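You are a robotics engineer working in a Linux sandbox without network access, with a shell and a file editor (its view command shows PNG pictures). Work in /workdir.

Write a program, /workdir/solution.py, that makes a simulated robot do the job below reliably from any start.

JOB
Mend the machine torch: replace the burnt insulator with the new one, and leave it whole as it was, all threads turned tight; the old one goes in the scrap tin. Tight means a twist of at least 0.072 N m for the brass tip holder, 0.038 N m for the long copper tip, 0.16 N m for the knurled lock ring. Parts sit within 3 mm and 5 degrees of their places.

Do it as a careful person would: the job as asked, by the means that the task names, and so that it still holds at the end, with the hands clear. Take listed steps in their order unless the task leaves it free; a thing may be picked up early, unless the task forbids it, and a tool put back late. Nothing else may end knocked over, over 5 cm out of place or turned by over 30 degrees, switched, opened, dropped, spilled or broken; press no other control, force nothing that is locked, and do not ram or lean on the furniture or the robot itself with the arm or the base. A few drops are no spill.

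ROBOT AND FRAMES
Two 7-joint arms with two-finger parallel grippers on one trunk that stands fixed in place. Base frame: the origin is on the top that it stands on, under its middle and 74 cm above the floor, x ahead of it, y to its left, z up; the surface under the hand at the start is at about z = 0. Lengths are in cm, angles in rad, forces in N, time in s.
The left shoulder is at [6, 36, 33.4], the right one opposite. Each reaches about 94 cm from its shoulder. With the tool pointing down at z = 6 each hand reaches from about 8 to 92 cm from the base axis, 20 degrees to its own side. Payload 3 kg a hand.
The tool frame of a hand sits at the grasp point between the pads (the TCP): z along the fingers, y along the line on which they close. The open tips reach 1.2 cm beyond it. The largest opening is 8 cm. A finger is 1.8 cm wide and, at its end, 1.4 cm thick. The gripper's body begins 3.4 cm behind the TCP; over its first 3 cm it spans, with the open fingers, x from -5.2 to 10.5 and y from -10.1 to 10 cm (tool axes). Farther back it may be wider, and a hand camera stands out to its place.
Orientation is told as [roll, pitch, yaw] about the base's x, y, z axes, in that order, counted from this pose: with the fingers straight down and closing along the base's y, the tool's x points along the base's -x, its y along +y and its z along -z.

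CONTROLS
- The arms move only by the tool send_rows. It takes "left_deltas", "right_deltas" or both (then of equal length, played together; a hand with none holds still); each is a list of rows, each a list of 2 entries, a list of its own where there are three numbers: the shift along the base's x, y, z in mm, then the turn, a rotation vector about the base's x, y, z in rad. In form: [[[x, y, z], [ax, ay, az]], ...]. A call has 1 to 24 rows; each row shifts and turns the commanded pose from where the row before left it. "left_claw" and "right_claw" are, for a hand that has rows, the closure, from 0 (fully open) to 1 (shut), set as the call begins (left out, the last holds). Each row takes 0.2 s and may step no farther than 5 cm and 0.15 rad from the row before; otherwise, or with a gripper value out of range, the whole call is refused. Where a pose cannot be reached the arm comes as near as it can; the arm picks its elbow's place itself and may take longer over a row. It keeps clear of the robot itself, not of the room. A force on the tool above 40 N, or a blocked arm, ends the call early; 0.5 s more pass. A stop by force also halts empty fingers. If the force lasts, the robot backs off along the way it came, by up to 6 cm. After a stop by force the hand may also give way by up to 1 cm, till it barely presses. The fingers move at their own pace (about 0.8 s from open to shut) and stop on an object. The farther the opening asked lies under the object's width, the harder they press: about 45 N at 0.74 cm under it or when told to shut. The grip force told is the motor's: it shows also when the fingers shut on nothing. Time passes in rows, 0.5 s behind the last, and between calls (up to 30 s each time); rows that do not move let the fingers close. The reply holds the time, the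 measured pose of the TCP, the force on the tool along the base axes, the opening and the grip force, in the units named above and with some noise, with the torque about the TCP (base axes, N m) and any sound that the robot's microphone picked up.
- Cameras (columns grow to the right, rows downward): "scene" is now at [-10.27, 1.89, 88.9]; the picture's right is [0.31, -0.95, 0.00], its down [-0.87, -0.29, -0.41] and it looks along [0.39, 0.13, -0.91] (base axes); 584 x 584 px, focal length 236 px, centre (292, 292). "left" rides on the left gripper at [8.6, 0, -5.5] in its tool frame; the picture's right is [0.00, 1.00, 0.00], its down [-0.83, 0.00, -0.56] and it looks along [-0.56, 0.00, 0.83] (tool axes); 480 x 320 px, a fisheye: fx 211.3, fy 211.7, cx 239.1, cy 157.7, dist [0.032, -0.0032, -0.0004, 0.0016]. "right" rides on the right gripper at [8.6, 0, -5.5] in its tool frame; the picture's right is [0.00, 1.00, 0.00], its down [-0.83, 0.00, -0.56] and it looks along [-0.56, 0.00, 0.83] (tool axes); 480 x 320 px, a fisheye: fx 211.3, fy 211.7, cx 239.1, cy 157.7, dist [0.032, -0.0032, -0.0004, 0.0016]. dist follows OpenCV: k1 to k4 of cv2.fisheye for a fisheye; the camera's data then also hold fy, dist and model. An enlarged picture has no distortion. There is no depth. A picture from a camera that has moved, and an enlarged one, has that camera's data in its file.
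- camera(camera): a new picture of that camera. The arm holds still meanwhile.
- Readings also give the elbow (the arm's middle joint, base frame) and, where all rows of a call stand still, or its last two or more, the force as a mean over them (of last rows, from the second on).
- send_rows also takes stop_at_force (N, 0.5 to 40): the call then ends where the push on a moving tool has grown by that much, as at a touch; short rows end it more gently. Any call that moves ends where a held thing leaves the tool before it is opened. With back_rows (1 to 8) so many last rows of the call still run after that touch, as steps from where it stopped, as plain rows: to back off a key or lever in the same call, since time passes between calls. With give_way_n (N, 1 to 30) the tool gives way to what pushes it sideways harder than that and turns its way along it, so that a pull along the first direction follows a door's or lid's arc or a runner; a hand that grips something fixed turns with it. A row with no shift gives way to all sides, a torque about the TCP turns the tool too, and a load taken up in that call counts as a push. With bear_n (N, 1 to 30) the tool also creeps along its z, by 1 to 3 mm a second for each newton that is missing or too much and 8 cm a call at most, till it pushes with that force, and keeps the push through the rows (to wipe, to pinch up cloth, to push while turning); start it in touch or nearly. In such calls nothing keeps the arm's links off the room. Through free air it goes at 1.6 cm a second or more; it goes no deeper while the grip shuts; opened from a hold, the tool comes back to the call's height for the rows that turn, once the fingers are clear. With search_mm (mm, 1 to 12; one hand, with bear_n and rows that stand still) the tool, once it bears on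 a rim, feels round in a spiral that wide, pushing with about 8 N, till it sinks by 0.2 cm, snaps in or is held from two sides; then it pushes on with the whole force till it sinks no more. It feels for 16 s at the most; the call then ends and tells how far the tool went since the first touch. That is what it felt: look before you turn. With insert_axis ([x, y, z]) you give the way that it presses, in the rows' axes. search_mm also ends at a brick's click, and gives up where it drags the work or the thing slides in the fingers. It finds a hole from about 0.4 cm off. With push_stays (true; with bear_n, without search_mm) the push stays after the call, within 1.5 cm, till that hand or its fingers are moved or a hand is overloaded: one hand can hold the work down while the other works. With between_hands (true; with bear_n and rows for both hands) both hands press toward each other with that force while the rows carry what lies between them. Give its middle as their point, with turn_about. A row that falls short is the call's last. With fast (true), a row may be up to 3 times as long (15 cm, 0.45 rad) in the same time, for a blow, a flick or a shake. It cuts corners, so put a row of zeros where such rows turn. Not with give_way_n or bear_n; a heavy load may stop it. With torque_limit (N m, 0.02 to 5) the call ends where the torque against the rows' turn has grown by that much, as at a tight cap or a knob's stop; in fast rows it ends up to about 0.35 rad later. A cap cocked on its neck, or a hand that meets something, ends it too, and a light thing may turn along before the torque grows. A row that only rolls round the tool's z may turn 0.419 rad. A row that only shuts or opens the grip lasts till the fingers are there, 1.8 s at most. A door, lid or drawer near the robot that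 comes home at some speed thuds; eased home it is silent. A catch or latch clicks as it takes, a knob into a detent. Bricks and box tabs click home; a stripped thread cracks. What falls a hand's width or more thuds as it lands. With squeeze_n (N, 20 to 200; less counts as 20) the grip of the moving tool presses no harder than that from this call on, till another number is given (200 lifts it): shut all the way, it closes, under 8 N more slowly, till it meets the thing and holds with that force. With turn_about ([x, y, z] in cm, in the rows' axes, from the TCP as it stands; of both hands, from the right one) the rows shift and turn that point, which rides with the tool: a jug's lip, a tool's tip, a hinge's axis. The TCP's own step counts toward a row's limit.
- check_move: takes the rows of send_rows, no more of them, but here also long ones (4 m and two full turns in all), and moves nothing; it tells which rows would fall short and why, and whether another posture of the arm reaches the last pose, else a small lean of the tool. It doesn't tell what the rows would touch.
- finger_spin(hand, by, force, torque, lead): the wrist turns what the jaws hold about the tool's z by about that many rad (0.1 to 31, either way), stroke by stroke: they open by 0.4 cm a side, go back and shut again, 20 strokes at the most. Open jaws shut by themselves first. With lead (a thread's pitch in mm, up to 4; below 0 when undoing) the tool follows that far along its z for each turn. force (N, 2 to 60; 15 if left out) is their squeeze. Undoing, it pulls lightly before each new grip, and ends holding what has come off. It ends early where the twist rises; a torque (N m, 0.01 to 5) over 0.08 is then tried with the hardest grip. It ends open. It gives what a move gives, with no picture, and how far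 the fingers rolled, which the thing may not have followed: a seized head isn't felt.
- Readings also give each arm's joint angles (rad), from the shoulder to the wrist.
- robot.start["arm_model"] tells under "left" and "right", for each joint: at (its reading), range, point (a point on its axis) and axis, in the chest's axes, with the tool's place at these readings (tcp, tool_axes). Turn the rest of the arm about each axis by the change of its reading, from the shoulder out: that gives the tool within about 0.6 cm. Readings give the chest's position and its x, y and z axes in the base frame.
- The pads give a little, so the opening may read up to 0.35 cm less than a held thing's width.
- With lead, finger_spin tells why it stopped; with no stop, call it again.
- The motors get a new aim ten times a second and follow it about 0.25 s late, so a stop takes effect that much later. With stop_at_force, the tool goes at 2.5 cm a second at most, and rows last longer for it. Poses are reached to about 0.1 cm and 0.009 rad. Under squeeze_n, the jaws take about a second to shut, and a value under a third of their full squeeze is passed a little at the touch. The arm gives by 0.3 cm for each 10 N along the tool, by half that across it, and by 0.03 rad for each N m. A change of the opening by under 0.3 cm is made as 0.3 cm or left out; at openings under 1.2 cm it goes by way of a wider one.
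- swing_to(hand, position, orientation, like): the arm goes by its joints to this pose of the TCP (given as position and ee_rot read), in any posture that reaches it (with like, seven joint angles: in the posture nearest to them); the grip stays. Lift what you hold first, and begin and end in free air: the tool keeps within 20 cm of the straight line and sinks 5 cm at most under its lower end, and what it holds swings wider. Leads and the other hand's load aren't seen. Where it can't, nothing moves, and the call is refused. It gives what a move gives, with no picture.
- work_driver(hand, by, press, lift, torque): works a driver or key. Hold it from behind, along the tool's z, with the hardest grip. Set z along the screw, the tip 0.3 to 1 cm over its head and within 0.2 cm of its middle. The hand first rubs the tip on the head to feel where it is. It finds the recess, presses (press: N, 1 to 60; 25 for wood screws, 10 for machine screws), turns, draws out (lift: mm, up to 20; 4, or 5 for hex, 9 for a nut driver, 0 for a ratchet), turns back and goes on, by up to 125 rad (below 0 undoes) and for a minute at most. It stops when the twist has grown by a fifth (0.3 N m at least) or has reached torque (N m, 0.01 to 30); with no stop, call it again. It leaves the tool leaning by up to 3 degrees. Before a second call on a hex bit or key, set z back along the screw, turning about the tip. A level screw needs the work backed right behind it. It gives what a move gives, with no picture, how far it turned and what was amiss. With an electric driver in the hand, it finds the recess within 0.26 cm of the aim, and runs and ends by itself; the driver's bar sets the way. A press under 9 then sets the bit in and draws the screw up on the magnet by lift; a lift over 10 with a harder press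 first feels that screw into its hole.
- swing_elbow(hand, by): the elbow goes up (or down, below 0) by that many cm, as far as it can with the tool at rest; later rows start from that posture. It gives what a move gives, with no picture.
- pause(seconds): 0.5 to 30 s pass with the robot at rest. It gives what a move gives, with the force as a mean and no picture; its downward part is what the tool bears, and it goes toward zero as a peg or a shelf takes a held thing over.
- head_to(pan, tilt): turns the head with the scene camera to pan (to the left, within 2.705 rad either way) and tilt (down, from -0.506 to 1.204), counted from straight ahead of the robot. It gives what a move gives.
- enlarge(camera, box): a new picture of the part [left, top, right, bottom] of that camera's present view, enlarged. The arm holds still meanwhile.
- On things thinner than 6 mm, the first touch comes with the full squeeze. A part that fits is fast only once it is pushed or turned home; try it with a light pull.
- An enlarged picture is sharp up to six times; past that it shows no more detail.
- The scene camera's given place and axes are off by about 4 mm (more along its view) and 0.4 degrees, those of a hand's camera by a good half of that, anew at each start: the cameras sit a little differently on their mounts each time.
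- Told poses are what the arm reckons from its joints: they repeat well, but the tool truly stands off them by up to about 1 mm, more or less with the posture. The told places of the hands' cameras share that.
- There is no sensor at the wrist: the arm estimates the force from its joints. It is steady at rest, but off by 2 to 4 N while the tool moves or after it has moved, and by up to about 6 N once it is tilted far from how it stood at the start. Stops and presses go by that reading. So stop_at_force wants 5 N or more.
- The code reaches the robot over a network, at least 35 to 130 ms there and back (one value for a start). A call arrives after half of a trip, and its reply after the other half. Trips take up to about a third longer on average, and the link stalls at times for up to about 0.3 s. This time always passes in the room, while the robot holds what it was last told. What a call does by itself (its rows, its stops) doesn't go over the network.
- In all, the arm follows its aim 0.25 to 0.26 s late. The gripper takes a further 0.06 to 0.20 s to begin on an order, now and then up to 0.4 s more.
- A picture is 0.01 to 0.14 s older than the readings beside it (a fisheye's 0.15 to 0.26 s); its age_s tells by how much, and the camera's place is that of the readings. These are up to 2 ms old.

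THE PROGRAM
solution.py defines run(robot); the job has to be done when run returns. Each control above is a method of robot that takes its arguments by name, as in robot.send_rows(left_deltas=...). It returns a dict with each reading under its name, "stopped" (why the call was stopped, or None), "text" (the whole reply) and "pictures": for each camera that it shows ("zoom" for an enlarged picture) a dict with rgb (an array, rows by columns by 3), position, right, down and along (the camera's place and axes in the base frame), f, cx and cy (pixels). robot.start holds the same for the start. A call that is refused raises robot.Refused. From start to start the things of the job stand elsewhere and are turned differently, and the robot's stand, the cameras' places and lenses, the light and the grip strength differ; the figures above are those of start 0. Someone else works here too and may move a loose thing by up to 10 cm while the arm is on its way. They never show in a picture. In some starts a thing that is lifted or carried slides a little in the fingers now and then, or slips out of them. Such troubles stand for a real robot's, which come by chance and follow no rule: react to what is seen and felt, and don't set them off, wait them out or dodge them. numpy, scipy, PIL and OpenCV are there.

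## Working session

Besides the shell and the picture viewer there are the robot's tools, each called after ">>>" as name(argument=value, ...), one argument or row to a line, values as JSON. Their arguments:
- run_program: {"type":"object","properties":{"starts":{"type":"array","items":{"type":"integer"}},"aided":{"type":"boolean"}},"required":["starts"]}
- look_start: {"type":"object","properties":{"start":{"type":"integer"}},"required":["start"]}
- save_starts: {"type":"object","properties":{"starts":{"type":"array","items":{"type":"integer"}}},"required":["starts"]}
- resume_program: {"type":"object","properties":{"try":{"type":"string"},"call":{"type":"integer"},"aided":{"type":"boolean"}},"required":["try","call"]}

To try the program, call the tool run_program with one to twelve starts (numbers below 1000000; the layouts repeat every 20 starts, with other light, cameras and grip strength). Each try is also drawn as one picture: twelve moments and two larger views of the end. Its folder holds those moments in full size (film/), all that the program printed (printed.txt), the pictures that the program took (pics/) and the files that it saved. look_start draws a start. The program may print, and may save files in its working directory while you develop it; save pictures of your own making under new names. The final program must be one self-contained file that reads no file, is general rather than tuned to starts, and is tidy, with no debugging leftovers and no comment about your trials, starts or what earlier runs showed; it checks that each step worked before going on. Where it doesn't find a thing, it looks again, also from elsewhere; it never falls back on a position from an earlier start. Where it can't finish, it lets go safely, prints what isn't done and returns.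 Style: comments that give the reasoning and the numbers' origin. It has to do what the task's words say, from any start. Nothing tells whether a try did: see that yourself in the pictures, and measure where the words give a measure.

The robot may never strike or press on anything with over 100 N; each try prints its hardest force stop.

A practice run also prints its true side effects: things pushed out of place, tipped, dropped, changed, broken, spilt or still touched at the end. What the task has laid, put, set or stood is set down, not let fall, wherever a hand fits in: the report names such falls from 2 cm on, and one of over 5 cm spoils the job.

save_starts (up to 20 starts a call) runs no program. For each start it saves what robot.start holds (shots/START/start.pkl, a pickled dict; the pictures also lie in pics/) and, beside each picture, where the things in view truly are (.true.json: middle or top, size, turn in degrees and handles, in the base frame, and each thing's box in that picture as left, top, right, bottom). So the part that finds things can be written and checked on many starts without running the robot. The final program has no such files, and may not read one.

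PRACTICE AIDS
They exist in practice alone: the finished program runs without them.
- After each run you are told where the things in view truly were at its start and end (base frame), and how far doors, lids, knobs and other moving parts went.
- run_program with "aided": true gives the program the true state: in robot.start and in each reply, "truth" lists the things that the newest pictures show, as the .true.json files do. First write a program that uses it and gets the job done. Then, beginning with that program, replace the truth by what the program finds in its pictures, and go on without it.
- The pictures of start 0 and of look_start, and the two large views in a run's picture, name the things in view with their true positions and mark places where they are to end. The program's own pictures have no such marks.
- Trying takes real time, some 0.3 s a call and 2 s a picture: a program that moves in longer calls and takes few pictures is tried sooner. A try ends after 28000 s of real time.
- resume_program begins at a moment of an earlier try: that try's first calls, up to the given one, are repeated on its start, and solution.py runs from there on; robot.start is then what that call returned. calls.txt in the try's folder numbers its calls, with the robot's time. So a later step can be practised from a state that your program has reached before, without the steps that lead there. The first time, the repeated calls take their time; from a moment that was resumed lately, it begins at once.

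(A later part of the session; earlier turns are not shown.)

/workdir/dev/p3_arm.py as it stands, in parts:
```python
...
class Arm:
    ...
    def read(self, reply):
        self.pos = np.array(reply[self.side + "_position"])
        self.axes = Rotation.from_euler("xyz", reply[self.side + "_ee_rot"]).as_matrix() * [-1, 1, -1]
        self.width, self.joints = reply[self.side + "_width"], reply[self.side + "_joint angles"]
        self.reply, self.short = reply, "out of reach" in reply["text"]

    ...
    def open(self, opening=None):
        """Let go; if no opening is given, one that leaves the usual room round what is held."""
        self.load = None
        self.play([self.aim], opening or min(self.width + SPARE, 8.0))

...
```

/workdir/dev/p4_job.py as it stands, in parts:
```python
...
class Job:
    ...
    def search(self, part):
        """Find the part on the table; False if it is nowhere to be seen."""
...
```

>>> run_program(
  starts=[4,8,9,14,18,19,22,25,26,33,35,36],
  aided=true,
)

```text
start 4: the program ran to its end; ended at 1462 s after 824 calls; force stops 0; side effects: none; picture: runs/042_start4/film.png
truly, at the start (base frame, cm): new insulator middle [16.3, 5.0, 0.5], turned 64.0 degrees; long copper nozzle middle [32.0, 8.0, 9.8], turned -90.0 degrees; long copper tip middle [32.0, 8.0, 12.5], turned -90.0 degrees; knurled lock ring middle [32.0, 8.0, 5.4], turned -90.0 degrees; scrap tin top [26.5, 26.5, 0.4], turned -70.0 degrees; torch leaflet middle [55.2, 3.8, 13.3], turned -93.0 degrees; mug middle [66.0, 56.0, 4.8], turned 50.0 degrees; scrap tin middle [26.5, 26.5, 1.5], turned -70.0 degrees
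truly, at the end (base frame, cm): new insulator middle [32.0, 8.0, 7.5], turned 112.0 degrees; gas diffuser middle [32.0, 8.0, 8.8], turned 151.0 degrees; long copper nozzle middle [32.0, 8.0, 9.8], turned -172.0 degrees; brass tip holder middle [32.0, 8.0, 10.7], turned 87.0 degrees; long copper tip middle [32.0, 8.0, 12.5], turned 87.0 degrees; knurled lock ring middle [32.0, 8.0, 5.4], turned -172.0 degrees; burnt insulator middle [26.4, 26.7, 0.9], turned -98.0 degrees; scrap tin top [26.5, 26.5, 0.4], turned -70.0 degrees; mug middle [66.0, 56.0, 4.8], turned 50.0 degrees
The torch is mended and tight, and the burnt insulator is in the tin.

start 8: the program ran to its end; ended at 1446 s after 905 calls; force stops 0; side effects: none; picture: runs/042_start8/film.png
truly, at the start (base frame, cm): new insulator middle [33.6, -18.9, 0.5], turned 87.0 degrees; long copper nozzle middle [32.0, 8.0, 9.8], turned -90.0 degrees; long copper tip middle [32.0, 8.0, 12.5], turned -90.0 degrees; knurled lock ring middle [32.0, 8.0, 5.4], turned -90.0 degrees; scrap tin top [36.0, 23.0, 0.4], turned -121.0 degrees; torch leaflet middle [62.1, 13.0, 13.3], turned -102.0 degrees; mug middle [66.0, 56.0, 4.8], turned 50.0 degrees; scrap tin middle [36.0, 23.0, 1.5], turned -121.0 degrees
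truly, at the end (base frame, cm): new insulator middle [32.0, 8.1, 7.5], turned 91.0 degrees; gas diffuser middle [32.0, 8.1, 8.8], turned 167.0 degrees; long copper nozzle middle [32.0, 8.0, 9.8], turned -180.0 degrees; brass tip holder middle [32.0, 8.0, 10.7], turned 115.0 degrees; long copper tip middle [32.0, 8.0, 12.5], turned 115.0 degrees; knurled lock ring middle [32.0, 8.0, 5.4], turned -140.0 degrees; burnt insulator middle [36.2, 23.2, 0.9], turned -16.0 degrees; scrap tin top [36.0, 23.0, 0.4], turned -121.0 degrees; mug middle [66.0, 56.0, 4.8], turned 50.0 degrees; torch leaflet middle [62.1, 13.0, 13.3], turned -102.0 degrees
The torch is mended and tight, and the burnt insulator is in the tin.

start 9: the program ran to its end; ended at 1224 s after 676 calls; force stops 0; side effects: none; picture: runs/042_start9/film.png
truly, at the start (base frame, cm): new insulator middle [28.9, -24.9, 0.5], turned -65.0 degrees; long copper nozzle middle [32.0, -2.0, 9.8], turned -90.0 degrees; long copper tip middle [32.0, -2.0, 12.5], turned -90.0 degrees; knurled lock ring middle [32.0, -2.0, 5.4], turned -90.0 degrees; scrap tin top [25.0, 20.4, 0.4], turned -106.0 degrees; torch leaflet middle [59.1, -7.3, 13.3], turned -78.0 degrees; mug middle [66.0, 46.0, 4.8], turned 50.0 degrees
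truly, at the end (base frame, cm): gas diffuser middle [32.0, -2.0, 8.8], turned 179.0 degrees; long copper nozzle middle [32.0, -2.0, 9.8], turned 149.0 degrees; brass tip holder middle [32.0, -2.0, 10.7], turned 175.0 degrees; knurled lock ring middle [32.0, -2.0, 5.4], turned -91.0 degrees; burnt insulator middle [24.9, 20.9, 0.9], turned -49.0 degrees; scrap tin top [25.0, 20.4, 0.4], turned -106.0 degrees; mug middle [66.0, 46.0, 4.8], turned 50.0 degrees
The torch is mended and tight, and the burnt insulator is in the tin.

start 14: the program ran to its end; ended at 1105 s after 585 calls; force stops 0; side effects: none; picture: runs/042_start14/film.png
truly, at the start (base frame, cm): new insulator middle [17.8, -13.5, 0.5], turned -145.0 degrees; long copper nozzle middle [32.0, -7.0, 9.8], turned -90.0 degrees; long copper tip middle [32.0, -7.0, 12.5], turned -90.0 degrees; knurled lock ring middle [32.0, -7.0, 5.4], turned -90.0 degrees; scrap tin top [39.2, 13.6, 0.4], turned -70.0 degrees; torch leaflet middle [61.5, -2.1, 13.3], turned -80.0 degrees; scrap tin middle [39.2, 13.6, 1.5], turned -70.0 degrees; mug middle [66.0, 41.0, 4.8], turned 50.0 degrees
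truly, at the end (base frame, cm): new insulator middle [32.0, -7.0, 7.5], turned -125.0 degrees; gas diffuser middle [32.0, -7.0, 8.8], turned 173.0 degrees; long copper nozzle middle [32.0, -7.0, 9.8], turned -35.0 degrees; brass tip holder middle [32.0, -7.0, 10.7], turned 82.0 degrees; long copper tip middle [32.0, -7.0, 12.5], turned 82.0 degrees; knurled lock ring middle [32.0, -7.0, 5.4], turned -36.0 degrees; burnt insulator middle [39.3, 13.3, 0.9], turned -45.0 degrees; scrap tin top [39.2, 13.6, 0.4], turned -70.0 degrees; mug middle [66.0, 41.0, 4.8], turned 50.0 degrees
The torch is mended and tight, and the burnt insulator is in the tin.

start 18: the program ran to its end; ended at 943 s after 626 calls; force stops 0; side effects: tr burnt was dropped, not set down; picture: runs/042_start18/film.png
truly, at the start (base frame, cm): new insulator middle [22.4, -12.4, 0.5], turned 76.0 degrees; long copper nozzle middle [27.0, 3.0, 9.8], turned -90.0 degrees; long copper tip middle [27.0, 3.0, 12.5], turned -90.0 degrees; knurled lock ring middle [27.0, 3.0, 5.4], turned -90.0 degrees; scrap tin top [25.4, 32.1, 0.4], turned -53.0 degrees; torch leaflet middle [53.9, -10.0, 13.3], turned -75.0 degrees; mug middle [61.0, 51.0, 4.8], turned 50.0 degrees
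truly, at the end (base frame, cm): new insulator middle [27.0, 3.0, 7.5], turned 104.0 degrees; gas diffuser middle [24.9, 31.8, 1.2], turned -105.0 degrees; long copper nozzle middle [34.0, 13.2, 4.4], turned -107.0 degrees; brass tip holder middle [30.9, -5.5, 1.1], turned 160.0 degrees; long copper tip middle [30.9, -5.5, 3.0], turned 160.0 degrees; knurled lock ring middle [34.0, 13.1, 0.9], turned -76.0 degrees; burnt insulator middle [33.0, -22.1, 0.5], turned -97.0 degrees; scrap tin top [25.4, 32.1, 0.4], turned -53.0 degrees; mug middle [61.0, 51.0, 4.8], turned 50.0 degrees; torch leaflet middle [53.9, -10.0, 13.3], turned -75.0 degrees
Stopped, as the left hand cannot get at the gas diffuser. Not done: fit the gas diffuser, fit the tip holder, tighten the tip holder, tighten the tip, fit the nozzle, tighten the lock ring, clear the hands.

start 19: the program ran to its end; ended at 1215 s after 812 calls; force stops 0; side effects: none; picture: runs/042_start19/film.png
truly, at the start (base frame, cm): new insulator middle [29.6, -14.7, 0.5], turned -78.0 degrees; long copper nozzle middle [27.0, 3.0, 9.8], turned -90.0 degrees; long copper tip middle [27.0, 3.0, 12.5], turned -90.0 degrees; knurled lock ring middle [27.0, 3.0, 5.4], turned -90.0 degrees; scrap tin top [29.7, 19.4, 0.4], turned -85.0 degrees; torch leaflet middle [50.2, 14.6, 13.3], turned -85.0 degrees
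truly, at the end (base frame, cm): new insulator middle [29.6, -14.7, 0.5], turned -78.0 degrees; gas diffuser middle [27.0, 3.0, 8.8], turned -90.0 degrees; long copper nozzle middle [15.3, -0.7, 1.7], turned 170.0 degrees; brass tip holder middle [27.0, 3.0, 10.7], turned -88.0 degrees; long copper tip middle [27.0, 3.0, 12.5], turned -88.0 degrees; knurled lock ring middle [15.3, -0.8, 1.9], turned 171.0 degrees; burnt insulator middle [27.0, 3.0, 7.5], turned -90.0 degrees; scrap tin top [29.7, 19.4, 0.4], turned -85.0 degrees; mug middle [61.0, 51.0, 4.8], turned 50.0 degrees; torch leaflet middle [50.2, 14.6, 13.3], turned -85.0 degrees
Stopped, as the fingers do not find the nozzle. Not done: take off the nozzle, feel for the stem's axis, take off the tip holder, take off the gas diffuser, scrap the burnt insulator, fit the new insulator, fit the gas diffuser, fit the tip holder, tighten the tip holder, tighten the tip, fit the nozzle, tighten the lock ring, clear the hands.

start 22: the program ran to its end; ended at 1749 s after 925 calls; force stops 0; side effects: tr ring on the floor; picture: runs/042_start22/film.png
truly, at the start (base frame, cm): new insulator middle [11.0, -12.4, 0.5], turned 93.0 degrees; long copper nozzle middle [27.0, -7.0, 9.8], turned -90.0 degrees; knurled lock ring middle [27.0, -7.0, 5.4], turned -90.0 degrees; scrap tin top [31.2, 7.7, 0.4], turned -104.0 degrees; mug middle [61.0, 41.0, 4.8], turned 50.0 degrees; torch leaflet middle [55.0, -14.9, 13.3], turned -79.0 degrees
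truly, at the end (base frame, cm): long copper nozzle middle [27.0, -7.0, 9.8], turned -135.0 degrees; brass tip holder middle [27.0, -7.0, 10.7], turned 135.0 degrees; long copper tip middle [27.0, -7.0, 12.5], turned 135.0 degrees; burnt insulator middle [31.2, 7.4, 0.9], turned -75.0 degrees; scrap tin top [31.2, 7.7, 0.4], turned -104.0 degrees; mug middle [61.0, 41.0, 4.8], turned 50.0 degrees; torch leaflet middle [55.0, -14.9, 13.3], turned -79.0 degrees
Stopped, as the fingers do not find the lock ring. Not done: tighten the lock ring, clear the hands.

start 25: the program ran to its end; ended at 1248 s after 836 calls; force stops 0; side effects: none; picture: runs/042_start25/film.png
truly, at the start (base frame, cm): new insulator middle [31.3, -17.6, 0.5], turned 144.0 degrees; long copper nozzle middle [27.0, -7.0, 9.8], turned -90.0 degrees; knurled lock ring middle [27.0, -7.0, 5.4], turned -90.0 degrees; torch leaflet middle [53.9, -4.4, 13.3], turned -77.0 degrees; mug middle [61.0, 41.0, 4.8], turned 50.0 degrees
truly, at the end (base frame, cm): new insulator middle [31.3, -17.6, 0.5], turned 144.0 degrees; gas diffuser middle [27.0, -7.0, 8.8], turned -90.0 degrees; long copper nozzle middle [20.7, 1.2, 1.7], turned -86.0 degrees; brass tip holder middle [27.0, -7.0, 10.7], turned -91.0 degrees; long copper tip middle [27.0, -7.0, 12.5], turned -91.0 degrees; knurled lock ring middle [20.0, 1.2, 1.9], turned -86.0 degrees; burnt insulator middle [27.0, -7.0, 7.5], turned -90.0 degrees; scrap tin top [18.3, 18.1, 0.4], turned -86.0 degrees; mug middle [61.0, 41.0, 4.8], turned 50.0 degrees
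Stopped, as the fingers do not find the nozzle. Not done: take off the nozzle, feel for the stem's axis, take off the tip holder, take off the gas diffuser, scrap the burnt insulator, fit the new insulator, fit the gas diffuser, fit the tip holder, tighten the tip holder, tighten the tip, fit the nozzle, tighten the lock ring, clear the hands.

start 26: the program ran to its end; ended at 2549 s after 1742 calls; force stops 0; side effects: none; picture: runs/042_start26/film.png
truly, at the start (base frame, cm): new insulator middle [32.1, -21.9, 0.5], turned -70.0 degrees; long copper nozzle middle [27.0, -12.0, 9.8], turned -90.0 degrees; long copper tip middle [27.0, -12.0, 12.5], turned -90.0 degrees; knurled lock ring middle [27.0, -12.0, 5.4], turned -90.0 degrees; scrap tin top [22.7, 15.4, 0.4], turned -107.0 degrees; torch leaflet middle [57.3, -9.0, 13.3], turned -94.0 degrees
truly, at the end (base frame, cm): new insulator middle [27.0, -12.0, 7.5], turned -103.0 degrees; gas diffuser middle [27.0, -12.1, 8.8], turned 38.0 degrees; long copper nozzle middle [33.2, 0.8, 1.7], turned -174.0 degrees; brass tip holder middle [27.0, -12.0, 10.7], turned 43.0 degrees; long copper tip middle [27.0, -12.0, 12.5], turned 43.0 degrees; knurled lock ring middle [33.2, 0.4, 1.9], turned -175.0 degrees; burnt insulator middle [23.0, 15.7, 0.9], turned 9.0 degrees; scrap tin top [22.7, 15.4, 0.4], turned -107.0 degrees; mug middle [61.0, 36.0, 4.8], turned 50.0 degrees; torch leaflet middle [57.3, -9.0, 13.3], turned -94.0 degrees
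Stopped, as the nozzle is not where it was. Not done: fit the nozzle, tighten the lock ring, clear the hands.

start 33: the program ran to its end; ended at 1304 s after 694 calls; force stops 0; side effects: tr burnt was dropped, not set down; picture: runs/042_start33/film.png
truly, at the start (base frame, cm): new insulator middle [36.4, -16.3, 0.5], turned 116.0 degrees; long copper nozzle middle [32.0, -7.0, 9.8], turned -90.0 degrees; long copper tip middle [32.0, -7.0, 12.5], turned -90.0 degrees; knurled lock ring middle [32.0, -7.0, 5.4], turned -90.0 degrees; scrap tin top [23.7, 10.6, 0.4], turned -82.0 degrees; torch leaflet middle [52.8, 6.6, 13.3], turned -92.0 degrees; mug middle [66.0, 41.0, 4.8], turned 50.0 degrees
truly, at the end (base frame, cm): gas diffuser middle [32.0, -7.0, 8.8], turned 175.0 degrees; long copper nozzle middle [32.0, -7.0, 9.8], turned -47.0 degrees; brass tip holder middle [32.0, -7.0, 10.7], turned 110.0 degrees; long copper tip middle [32.0, -7.0, 12.5], turned 110.0 degrees; knurled lock ring middle [32.0, -7.0, 5.4], turned 59.0 degrees; burnt insulator middle [23.7, 10.2, 0.9], turned -58.0 degrees; scrap tin top [23.7, 10.6, 0.4], turned -82.0 degrees; mug middle [66.0, 41.0, 4.8], turned 50.0 degrees
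The torch is mended and tight, and the burnt insulator is in the tin.

start 35: the program ran to its end; ended at 1137 s after 603 calls; force stops 0; side effects: none; picture: runs/042_start35/film.png
truly, at the start (base frame, cm): new insulator middle [38.3, -13.8, 0.5], turned -38.0 degrees; long copper nozzle middle [27.0, -7.0, 9.8], turned -90.0 degrees; long copper tip middle [27.0, -7.0, 12.5], turned -90.0 degrees; knurled lock ring middle [27.0, -7.0, 5.4], turned -90.0 degrees; scrap tin top [19.4, 15.1, 0.4], turned -102.0 degrees; torch leaflet middle [56.5, -13.1, 13.3], turned -78.0 degrees; mug middle [61.0, 41.0, 4.8], turned 50.0 degrees
truly, at the end (base frame, cm): gas diffuser middle [27.0, -7.0, 8.8], turned 178.0 degrees; long copper nozzle middle [27.0, -7.0, 9.8], turned 179.0 degrees; brass tip holder middle [27.0, -7.0, 10.7], turned -74.0 degrees; long copper tip middle [27.0, -7.0, 12.5], turned -74.0 degrees; knurled lock ring middle [27.0, -7.0, 5.4], turned -176.0 degrees; burnt insulator middle [19.4, 15.5, 0.9], turned -79.0 degrees; scrap tin top [19.4, 15.1, 0.4], turned -102.0 degrees; mug middle [61.0, 41.0, 4.8], turned 50.0 degrees; torch leaflet middle [56.5, -13.1, 13.3], turned -78.0 degrees
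The torch is mended and tight, and the burnt insulator is in the tin.

start 36: the program ran to its end; ended at 1289 s after 713 calls; force stops 0; side effects: none; picture: runs/042_start36/film.png
truly, at the start (base frame, cm): new insulator middle [25.2, -22.7, 0.5], turned -105.0 degrees; long copper nozzle middle [32.0, -12.0, 9.8], turned -90.0 degrees; long copper tip middle [32.0, -12.0, 12.5], turned -90.0 degrees; knurled lock ring middle [32.0, -12.0, 5.4], turned -90.0 degrees; scrap tin top [21.8, 13.0, 0.4], turned -90.0 degrees; torch leaflet middle [51.7, -4.0, 13.3], turned -90.0 degrees
truly, at the end (base frame, cm): gas diffuser middle [32.0, -12.0, 8.8], turned -129.0 degrees; long copper nozzle middle [32.0, -12.0, 9.8], turned 172.0 degrees; brass tip holder middle [32.0, -12.0, 10.7], turned -117.0 degrees; long copper tip middle [32.0, -12.0, 12.5], turned -117.0 degrees; knurled lock ring middle [32.0, -12.0, 5.4], turned -174.0 degrees; burnt insulator middle [21.5, 13.1, 0.9], turned -76.0 degrees; scrap tin top [21.8, 13.0, 0.4], turned -90.0 degrees; mug middle [66.0, 36.0, 4.8], turned 50.0 degrees
The torch is mended and tight, and the burnt insulator is in the tin.
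```

```bash
cd /workdir; for s in 19 25 22 26; do echo "== $s"; python - $s <<'E'
import re,sys
L=open(f'/workdir/runs/042_start{sys.argv[1]}/log.txt').read().split('\n')
on=False;n=0;last=None
for i,l in enumerate(L):
    if l.startswith('# SLIP'): on='nozzle' in l or (on and False)
    if not on: continue
    m=re.findall(r'(?:noz|ring)\[[^]]*\] y-?\d+ t\d+',l)
    o=None
    if l.startswith(('# SLIP','# !! ','# >> pick','# >> set_down','# >> search')): o=l[:110]
    elif m: o=l.split()[0]+' '+' '.join(m)
    if o and (not o.startswith('# !!') or o.split()[3:]!=last):
        last=o.split()[3:]; print(i,o); n+=1
    if n>22: break
E
done
```

```text
== 19
206 # SLIP nozzle [26.1  1.8 27.  -1.3  0. ]
207 167 noz[15.8,-0.8,1.8] y170 t86 ring[15.8,-0.8,2.0] y171 t90
208 168 noz[15.3,-0.7,1.7] y170 t87 ring[15.3,-0.8,1.9] y171 t90
209 # !! set_down Setback the nozzle has slipped out of the fingers
229 # >> search nozzle
366 # !! lift_off Setback the fingers do not find the nozzle
389 # >> search nozzle
529 # !! lift_off Setback the fingers do not find the nozzle
548 # >> search nozzle
677 # !! lift_off Setback the fingers do not find the nozzle
700 # >> search nozzle
838 # !! lift_off Setback the fingers do not find the nozzle
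857 # >> search nozzle
990 # !! lift_off Setback the fingers do not find the nozzle
1009 # >> search nozzle
1146 # !! lift_off Setback the fingers do not find the nozzle
1165 # >> search nozzle
1297 # !! lift_off Setback the fingers do not find the nozzle
== 25
191 # SLIP nozzle [28.8 -3.1 27.  -1.5  0. ]
192 152 noz[20.7,1.2,1.7] y-86 t87 ring[20.0,1.2,1.9] y-86 t90
194 # !! set_down Setback the nozzle has slipped out of the fingers
218 # >> search nozzle
375 # !! lift_off Setback the fingers do not find the nozzle
400 # >> search nozzle
541 # !! lift_off Setback the fingers do not find the nozzle
566 # >> search nozzle
707 # !! lift_off Setback the fingers do not find the nozzle
728 # >> search nozzle
860 # !! lift_off Setback the fingers do not find the nozzle
885 # >> search nozzle
1034 # !! lift_off Setback the fingers do not find the nozzle
1059 # >> search nozzle
1210 # !! lift_off Setback the fingers do not find the nozzle
1235 # >> search nozzle
1379 # !! lift_off Setback the fingers do not find the nozzle
== 22
191 # SLIP nozzle [ 28.2 -15.4  27.   -1.1   0. ]
192 152 noz[28.7,-19.3,4.4] y-89 t0 ring[28.8,-19.3,0.9] y-85 t0
194 # !! set_down Setback the nozzle has slipped out of the fingers
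218 # >> search nozzle
295 # >> set_down l [39.0,19.0,1.5,-1.26,0.0]
725 # SLIP nozzle [ 27.5 -10.1  27.   -0.7   0. ]
726 525 noz[29.8,-24.8,1.6] y-162 t97 ring[34.3,-63.6,3.7] y80 t86
727 526 noz[29.8,-24.8,1.3] y-159 t92 ring[52.9,-65.9,-72.0] y-155 t90
728 # !! put_on Setback the nozzle has slipped out of the fingers
730 527 ring[53.4,-65.6,-72.1] y-155 t90
731 528 ring[53.4,-65.7,-72.1] y-155 t90
747 # >> search nozzle
879 # >> pick l nozzle ([29.61,-24.58,1.57,-4.27,0.0]) (0.60,2.85)
887 618 noz[29.7,-24.8,1.3] y-156 t92
888 619 noz[29.8,-24.8,4.4] y-156 t92
890 620 noz[29.7,-24.8,17.3] y-156 t92
894 # >> set_down l [29.0,-21.0,1.87,-3.54,0.0]
896 623 noz[29.3,-21.0,7.5] y-115 t92
897 624 noz[28.5,-20.5,1.3] y-116 t92
898 625 noz[28.4,-20.7,1.3] y-115 t92
899 # !! feel_to Setback the nozzle has slipped out of the fingers
923 # >> search nozzle
1066 # >> pick l nozzle ([28.2,-20.38,1.64,-3.59,-0.52]) (2.00,2.85)
== 26
296 # SLIP nozzle [ 27.6 -10.7  27.   -1.3   0. ]
297 247 noz[28.2,-4.6,1.9] y141 t97 ring[28.3,-4.4,1.9] y152 t90
299 # !! set_down Setback the nozzle has slipped out of the fingers
321 # >> search nozzle
509 # >> set_down l [40.0,-6.0,1.5,-0.89,0.0]
532 # >> set_down l [36.0,4.0,1.45,-1.86,0.0]
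560 # >> set_down l [35.0,12.0,1.4,-1.48,0.0]
573 # >> pick r burnt ([35.0,12.0,1.4,-0.02,0.0])
2369 # SLIP nozzle [28.2 -3.8 14.3 -1.7  0. ]
2370 1057 noz[27.6,-3.2,1.8] y152 t97 ring[27.2,-3.8,1.9] y148 t90
2371 1058 noz[27.6,-3.2,1.8] y153 t97
2372 # !! move Setback the nozzle has slipped out of the fingers
2392 # >> search nozzle
2529 # >> pick r nozzle ([27.66,-3.2,1.61,1.04,0.87]) (2.00,2.85)
2536 1149 noz[27.6,-3.3,1.8] y153 t97 ring[27.3,-3.9,1.9] y149 t91
2537 # !! pick Setback the fingers do not find the nozzle
2541 1150 noz[27.7,-3.3,1.8] y152 t97 ring[27.3,-3.9,1.9] y150 t90
2542 1151 noz[27.7,-3.3,1.8] y153 t97
2559 # >> search nozzle
2696 # >> pick r nozzle ([27.69,-3.22,1.61,1.1,0.87]) (2.00,2.85)
2703 1241 noz[27.7,-3.3,1.8] y152 t97 ring[27.4,-3.9,1.9] y151 t91
2704 # !! pick Setback the fingers do not find the nozzle
2708 1242 ring[27.4,-3.9,1.9] y152 t90
```

```bash
cd /workdir && python - <<'E'
import re,sys
L=open(f'/workdir/runs/042_start18/log.txt').read().split('\n')
n=0;last=None
for i,l in enumerate(L):
    if i<280: continue
    m=re.findall(r'(?:old|dif)\[[^]]*\] y-?\d+ t\d+',l)
    o=None
    if l.startswith(('# SLIP','# !! ','# >> pick','# >> set_down','# >> search','# >> insist','# sits')): o=l[:110]
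    elif l.startswith('# fit_') and float(re.search(r'-> \(([-\d.]+)',l)[1])>.3: o=l[:130]
    elif m: o=l.split()[0]+' '+' '.join(m)
    if o and (not o.startswith('# !!') or o.split()[3:]!=last):
        last=o.split()[3:]; print(i,o); n+=1
    if n>48: break
E
```

```text
304 # >> set_down l [33.0,-10.0,1.5,-3.13,0.0]
309 # SLIP tip holder [30.6 -4.8 17.  -1.8 -0. ]
312 # !! set_down Setback the tip holder has slipped out of the fingers
333 # sits tip 10.15 -> False
334 # >> search tip
346 # fit_upright tip [30.8,-5.6,0.0] 2.67 A -> (0.61,[31.1,-5.36,0.0],[0.0,0.0,1.0])
348 # >> insist take_off gas
357 272 dif[27.0,3.1,13.8] y-91 t0
362 # >> set_down l [33.0,-13.0,1.45,-2.11,0.0]
364 275 dif[33.0,-13.0,2.8] y-155 t0
365 276 dif[33.1,-13.0,0.8] y-155 t0
369 # >> insist scrap burnt
393 # >> set_down l [38.0,-20.0,1.4,-0.92,0.0]
396 # SLIP burnt insulator [ 34.3 -12.3  15.   -0.9   0. ]
399 # !! set_down Setback the burnt insulator has slipped out of the fingers
421 # sits burnt 7.00 -> False
422 # >> search burnt
426 311 old[35.1,-14.0,0.5] y-88 t0
430 # fit_upright burnt [35.2,-14.0,0.0] 1.53 A -> (0.65,[35.27,-13.77,0.0],[0.0,0.0,1.0])
431 # fit_fallen burnt [35.2,-14.0,0.0] 1.53 A -> (0.35,[34.72,-13.43,0.96],[0.89,-0.46,-0.0])
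440 # >> pick r burnt ([35.27,-13.77,1.4,-0.27,0.0])
443 321 old[33.1,-22.1,0.5] y-96 t0
444 322 old[33.0,-22.1,0.5] y-97 t0
445 # fit_upright burnt [35.27,-13.77,0.0] 1.50 -> (0.35,[33.55,-13.02,0.0],[0.0,0.0,1.0])
449 325 dif[33.1,-12.9,0.8] y-156 t0
450 326 dif[33.0,-12.9,3.7] y-156 t0
455 329 dif[24.8,32.2,6.4] y-104 t0
456 330 dif[24.8,32.2,6.3] y-104 t0
459 # >> set_down r [25.32,32.08,1.8,0.64,0.0]
463 334 dif[24.9,31.7,2.6] y-104 t0
464 335 dif[24.9,31.8,1.2] y-105 t0
473 # fit_upright burnt [25.32,32.08,0.4] 2.00 -> (0.58,[25.23,32.22,0.4],[0.0,0.0,1.0])
474 # >> insist put_on new
482 # >> pick l new L[22.29,-12.19,1.4,-3.08,0.0]
490 # fit_upright new [22.29,-12.19,0.0] 1.50 -> (0.71,[22.44,-12.28,0.0],[0.0,0.0,1.0])
502 # SLIP new insulator [ 22.5 -12.2   9.7  -1.5   0. ]
505 # !! put_on Setback the new insulator has slipped out of the fingers
527 # sits new 7.00 -> False
528 # >> search new
536 # fit_upright new [22.4,-12.0,0.0] 1.53 A -> (0.84,[22.63,-12.06,0.0],[0.0,0.0,1.0])
541 # >> pick l new L[22.63,-12.06,1.4,-3.07,0.0]
547 # fit_upright new [22.63,-12.06,0.0] 1.50 -> (0.71,[22.38,-12.2,0.0],[0.0,0.0,1.0])
567 # sits new 7.00 -> True
568 # >> insist put_on gas
572 # >> pick l gas L[33.0,-13.0,1.45,-2.11,0.0]
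578 # !! pick Setback the gas diffuser is not where it was
599 # sits gas 8.00 -> False
600 # >> search gas
609 # fit_fallen gas [23.6,-1.6,1.0] 1.73 A -> (0.31,[23.69,-1.09,1.95],[0.02,-1.0,-0.0])
```

```bash
cd /workdir && cat dev/ld.py dev/pk.py; sed -n '229,262p' runs/042_start19/log.txt | cut -c1-150 | grep -E 'enlarg|fit_' | head -12;  sed -n '218,250p' runs/042_start25/log.txt | cut -c1-150 | grep -E 'enlarg|fit_' | head -6
```

```text
# load the current sources as a module namespace + helper to load pkl views
import pickle,glob,numpy as np
G={}
exec('\n\n'.join(open(f'/workdir/dev/{n}.py').read() for n in ('p1_geometry','p2_vision','p3_arm','p4_job')),G)
globals().update({k:v for k,v in G.items() if not k.startswith('__')})
def load(f):
    pic,pos,axes,width,truth,ee,wood=pickle.load(open(f,'rb'))
    return View(pic,axes@ee,wood),truth,pos,axes
import sys,glob,pickle
from PIL import Image, ImageDraw
# pk.py out cols size glob...
out,cols,sz=sys.argv[1],int(sys.argv[2]),int(sys.argv[3]); fs=[f for g in sys.argv[4:] for f in sorted(glob.glob(g))]
ims=[Image.fromarray(pickle.load(open(f,'rb'))[0]['rgb']) for f in fs]
ims=[i.resize((sz,int(i.height*sz/i.width)),Image.LANCZOS) for i in ims]; h=max(i.height for i in ims)
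W=Image.new('RGB',(sz*cols,h*((len(ims)+cols-1)//cols)))
for k,(i,f) in enumerate(zip(ims,fs)):
    ImageDraw.Draw(i).text((3,3),f.split('start')[-1][:-4],fill=(255,255,0)); W.paste(i,((k%cols)*sz,(k//cols)*h))
W.save(out)
188 enlarg l camera=left box=[302, 58, 411, 167]  
189 enlarg l camera=left box=[227, 41, 340, 154]  
190 enlarg l camera=left box=[218, 0, 341, 122]  
# fit_upright nozzle [16.8,2.0,0.0] 4.13 A -> (0.08,[16.58,1.54,0.0],[0.0,0.0,1.0])
# fit_fallen nozzle [16.8,2.0,0.0] 4.13 A -> (0.17,[14.68,-5.39,2.09],[0.19,0.97,-0.12])
191 enlarg l camera=left box=[179, 0, 305, 126]  
# fit_upright nozzle [15.6,-3.6,0.0] 4.13 A -> (0.09,[14.39,-3.4,0.0],[0.0,0.0,1.0])
# fit_fallen nozzle [15.6,-3.6,0.0] 4.13 A -> (0.08,[16.28,3.41,2.09],[-0.18,-0.98,-0.12])
192 enlarg l camera=left box=[221, 0, 343, 121]  
# fit_upright nozzle [16.8,2.4,0.0] 4.13 A -> (0.08,[16.59,1.52,0.0],[0.0,0.0,1.0])
# fit_fallen nozzle [16.8,2.4,0.0] 4.13 A -> (0.17,[14.59,-5.36,2.09],[0.23,0.97,-0.12])
198 enlarg l camera=left box=[351, 67, 448, 164]  
175 enlarg l camera=left box=[302, 0, 417, 114]  
176 enlarg l camera=left box=[161, 38, 278, 155]  
177 enlarg l camera=left box=[210, 21, 329, 141]  
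# fit_upright nozzle [24.0,0.8,0.0] 4.13 A -> (0.11,[23.04,0.81,0.0],[0.0,0.0,1.0])
# fit_fallen nozzle [24.0,0.8,0.0] 4.13 A -> (0.12,[27.07,1.46,2.09],[-0.99,-0.06,-0.12])
178 enlarg l camera=left box=[203, 0, 327, 124]  
```

```bash
cd /workdir && python dev/pk.py /tmp/a.png 3 420 runs/042_start19/v190.pkl runs/042_start19/v191.pkl runs/042_start19/v200.pkl runs/042_start25/v177.pkl runs/042_start25/v178.pkl runs/042_start25/v187.pkl
```

```text
(no output)
```

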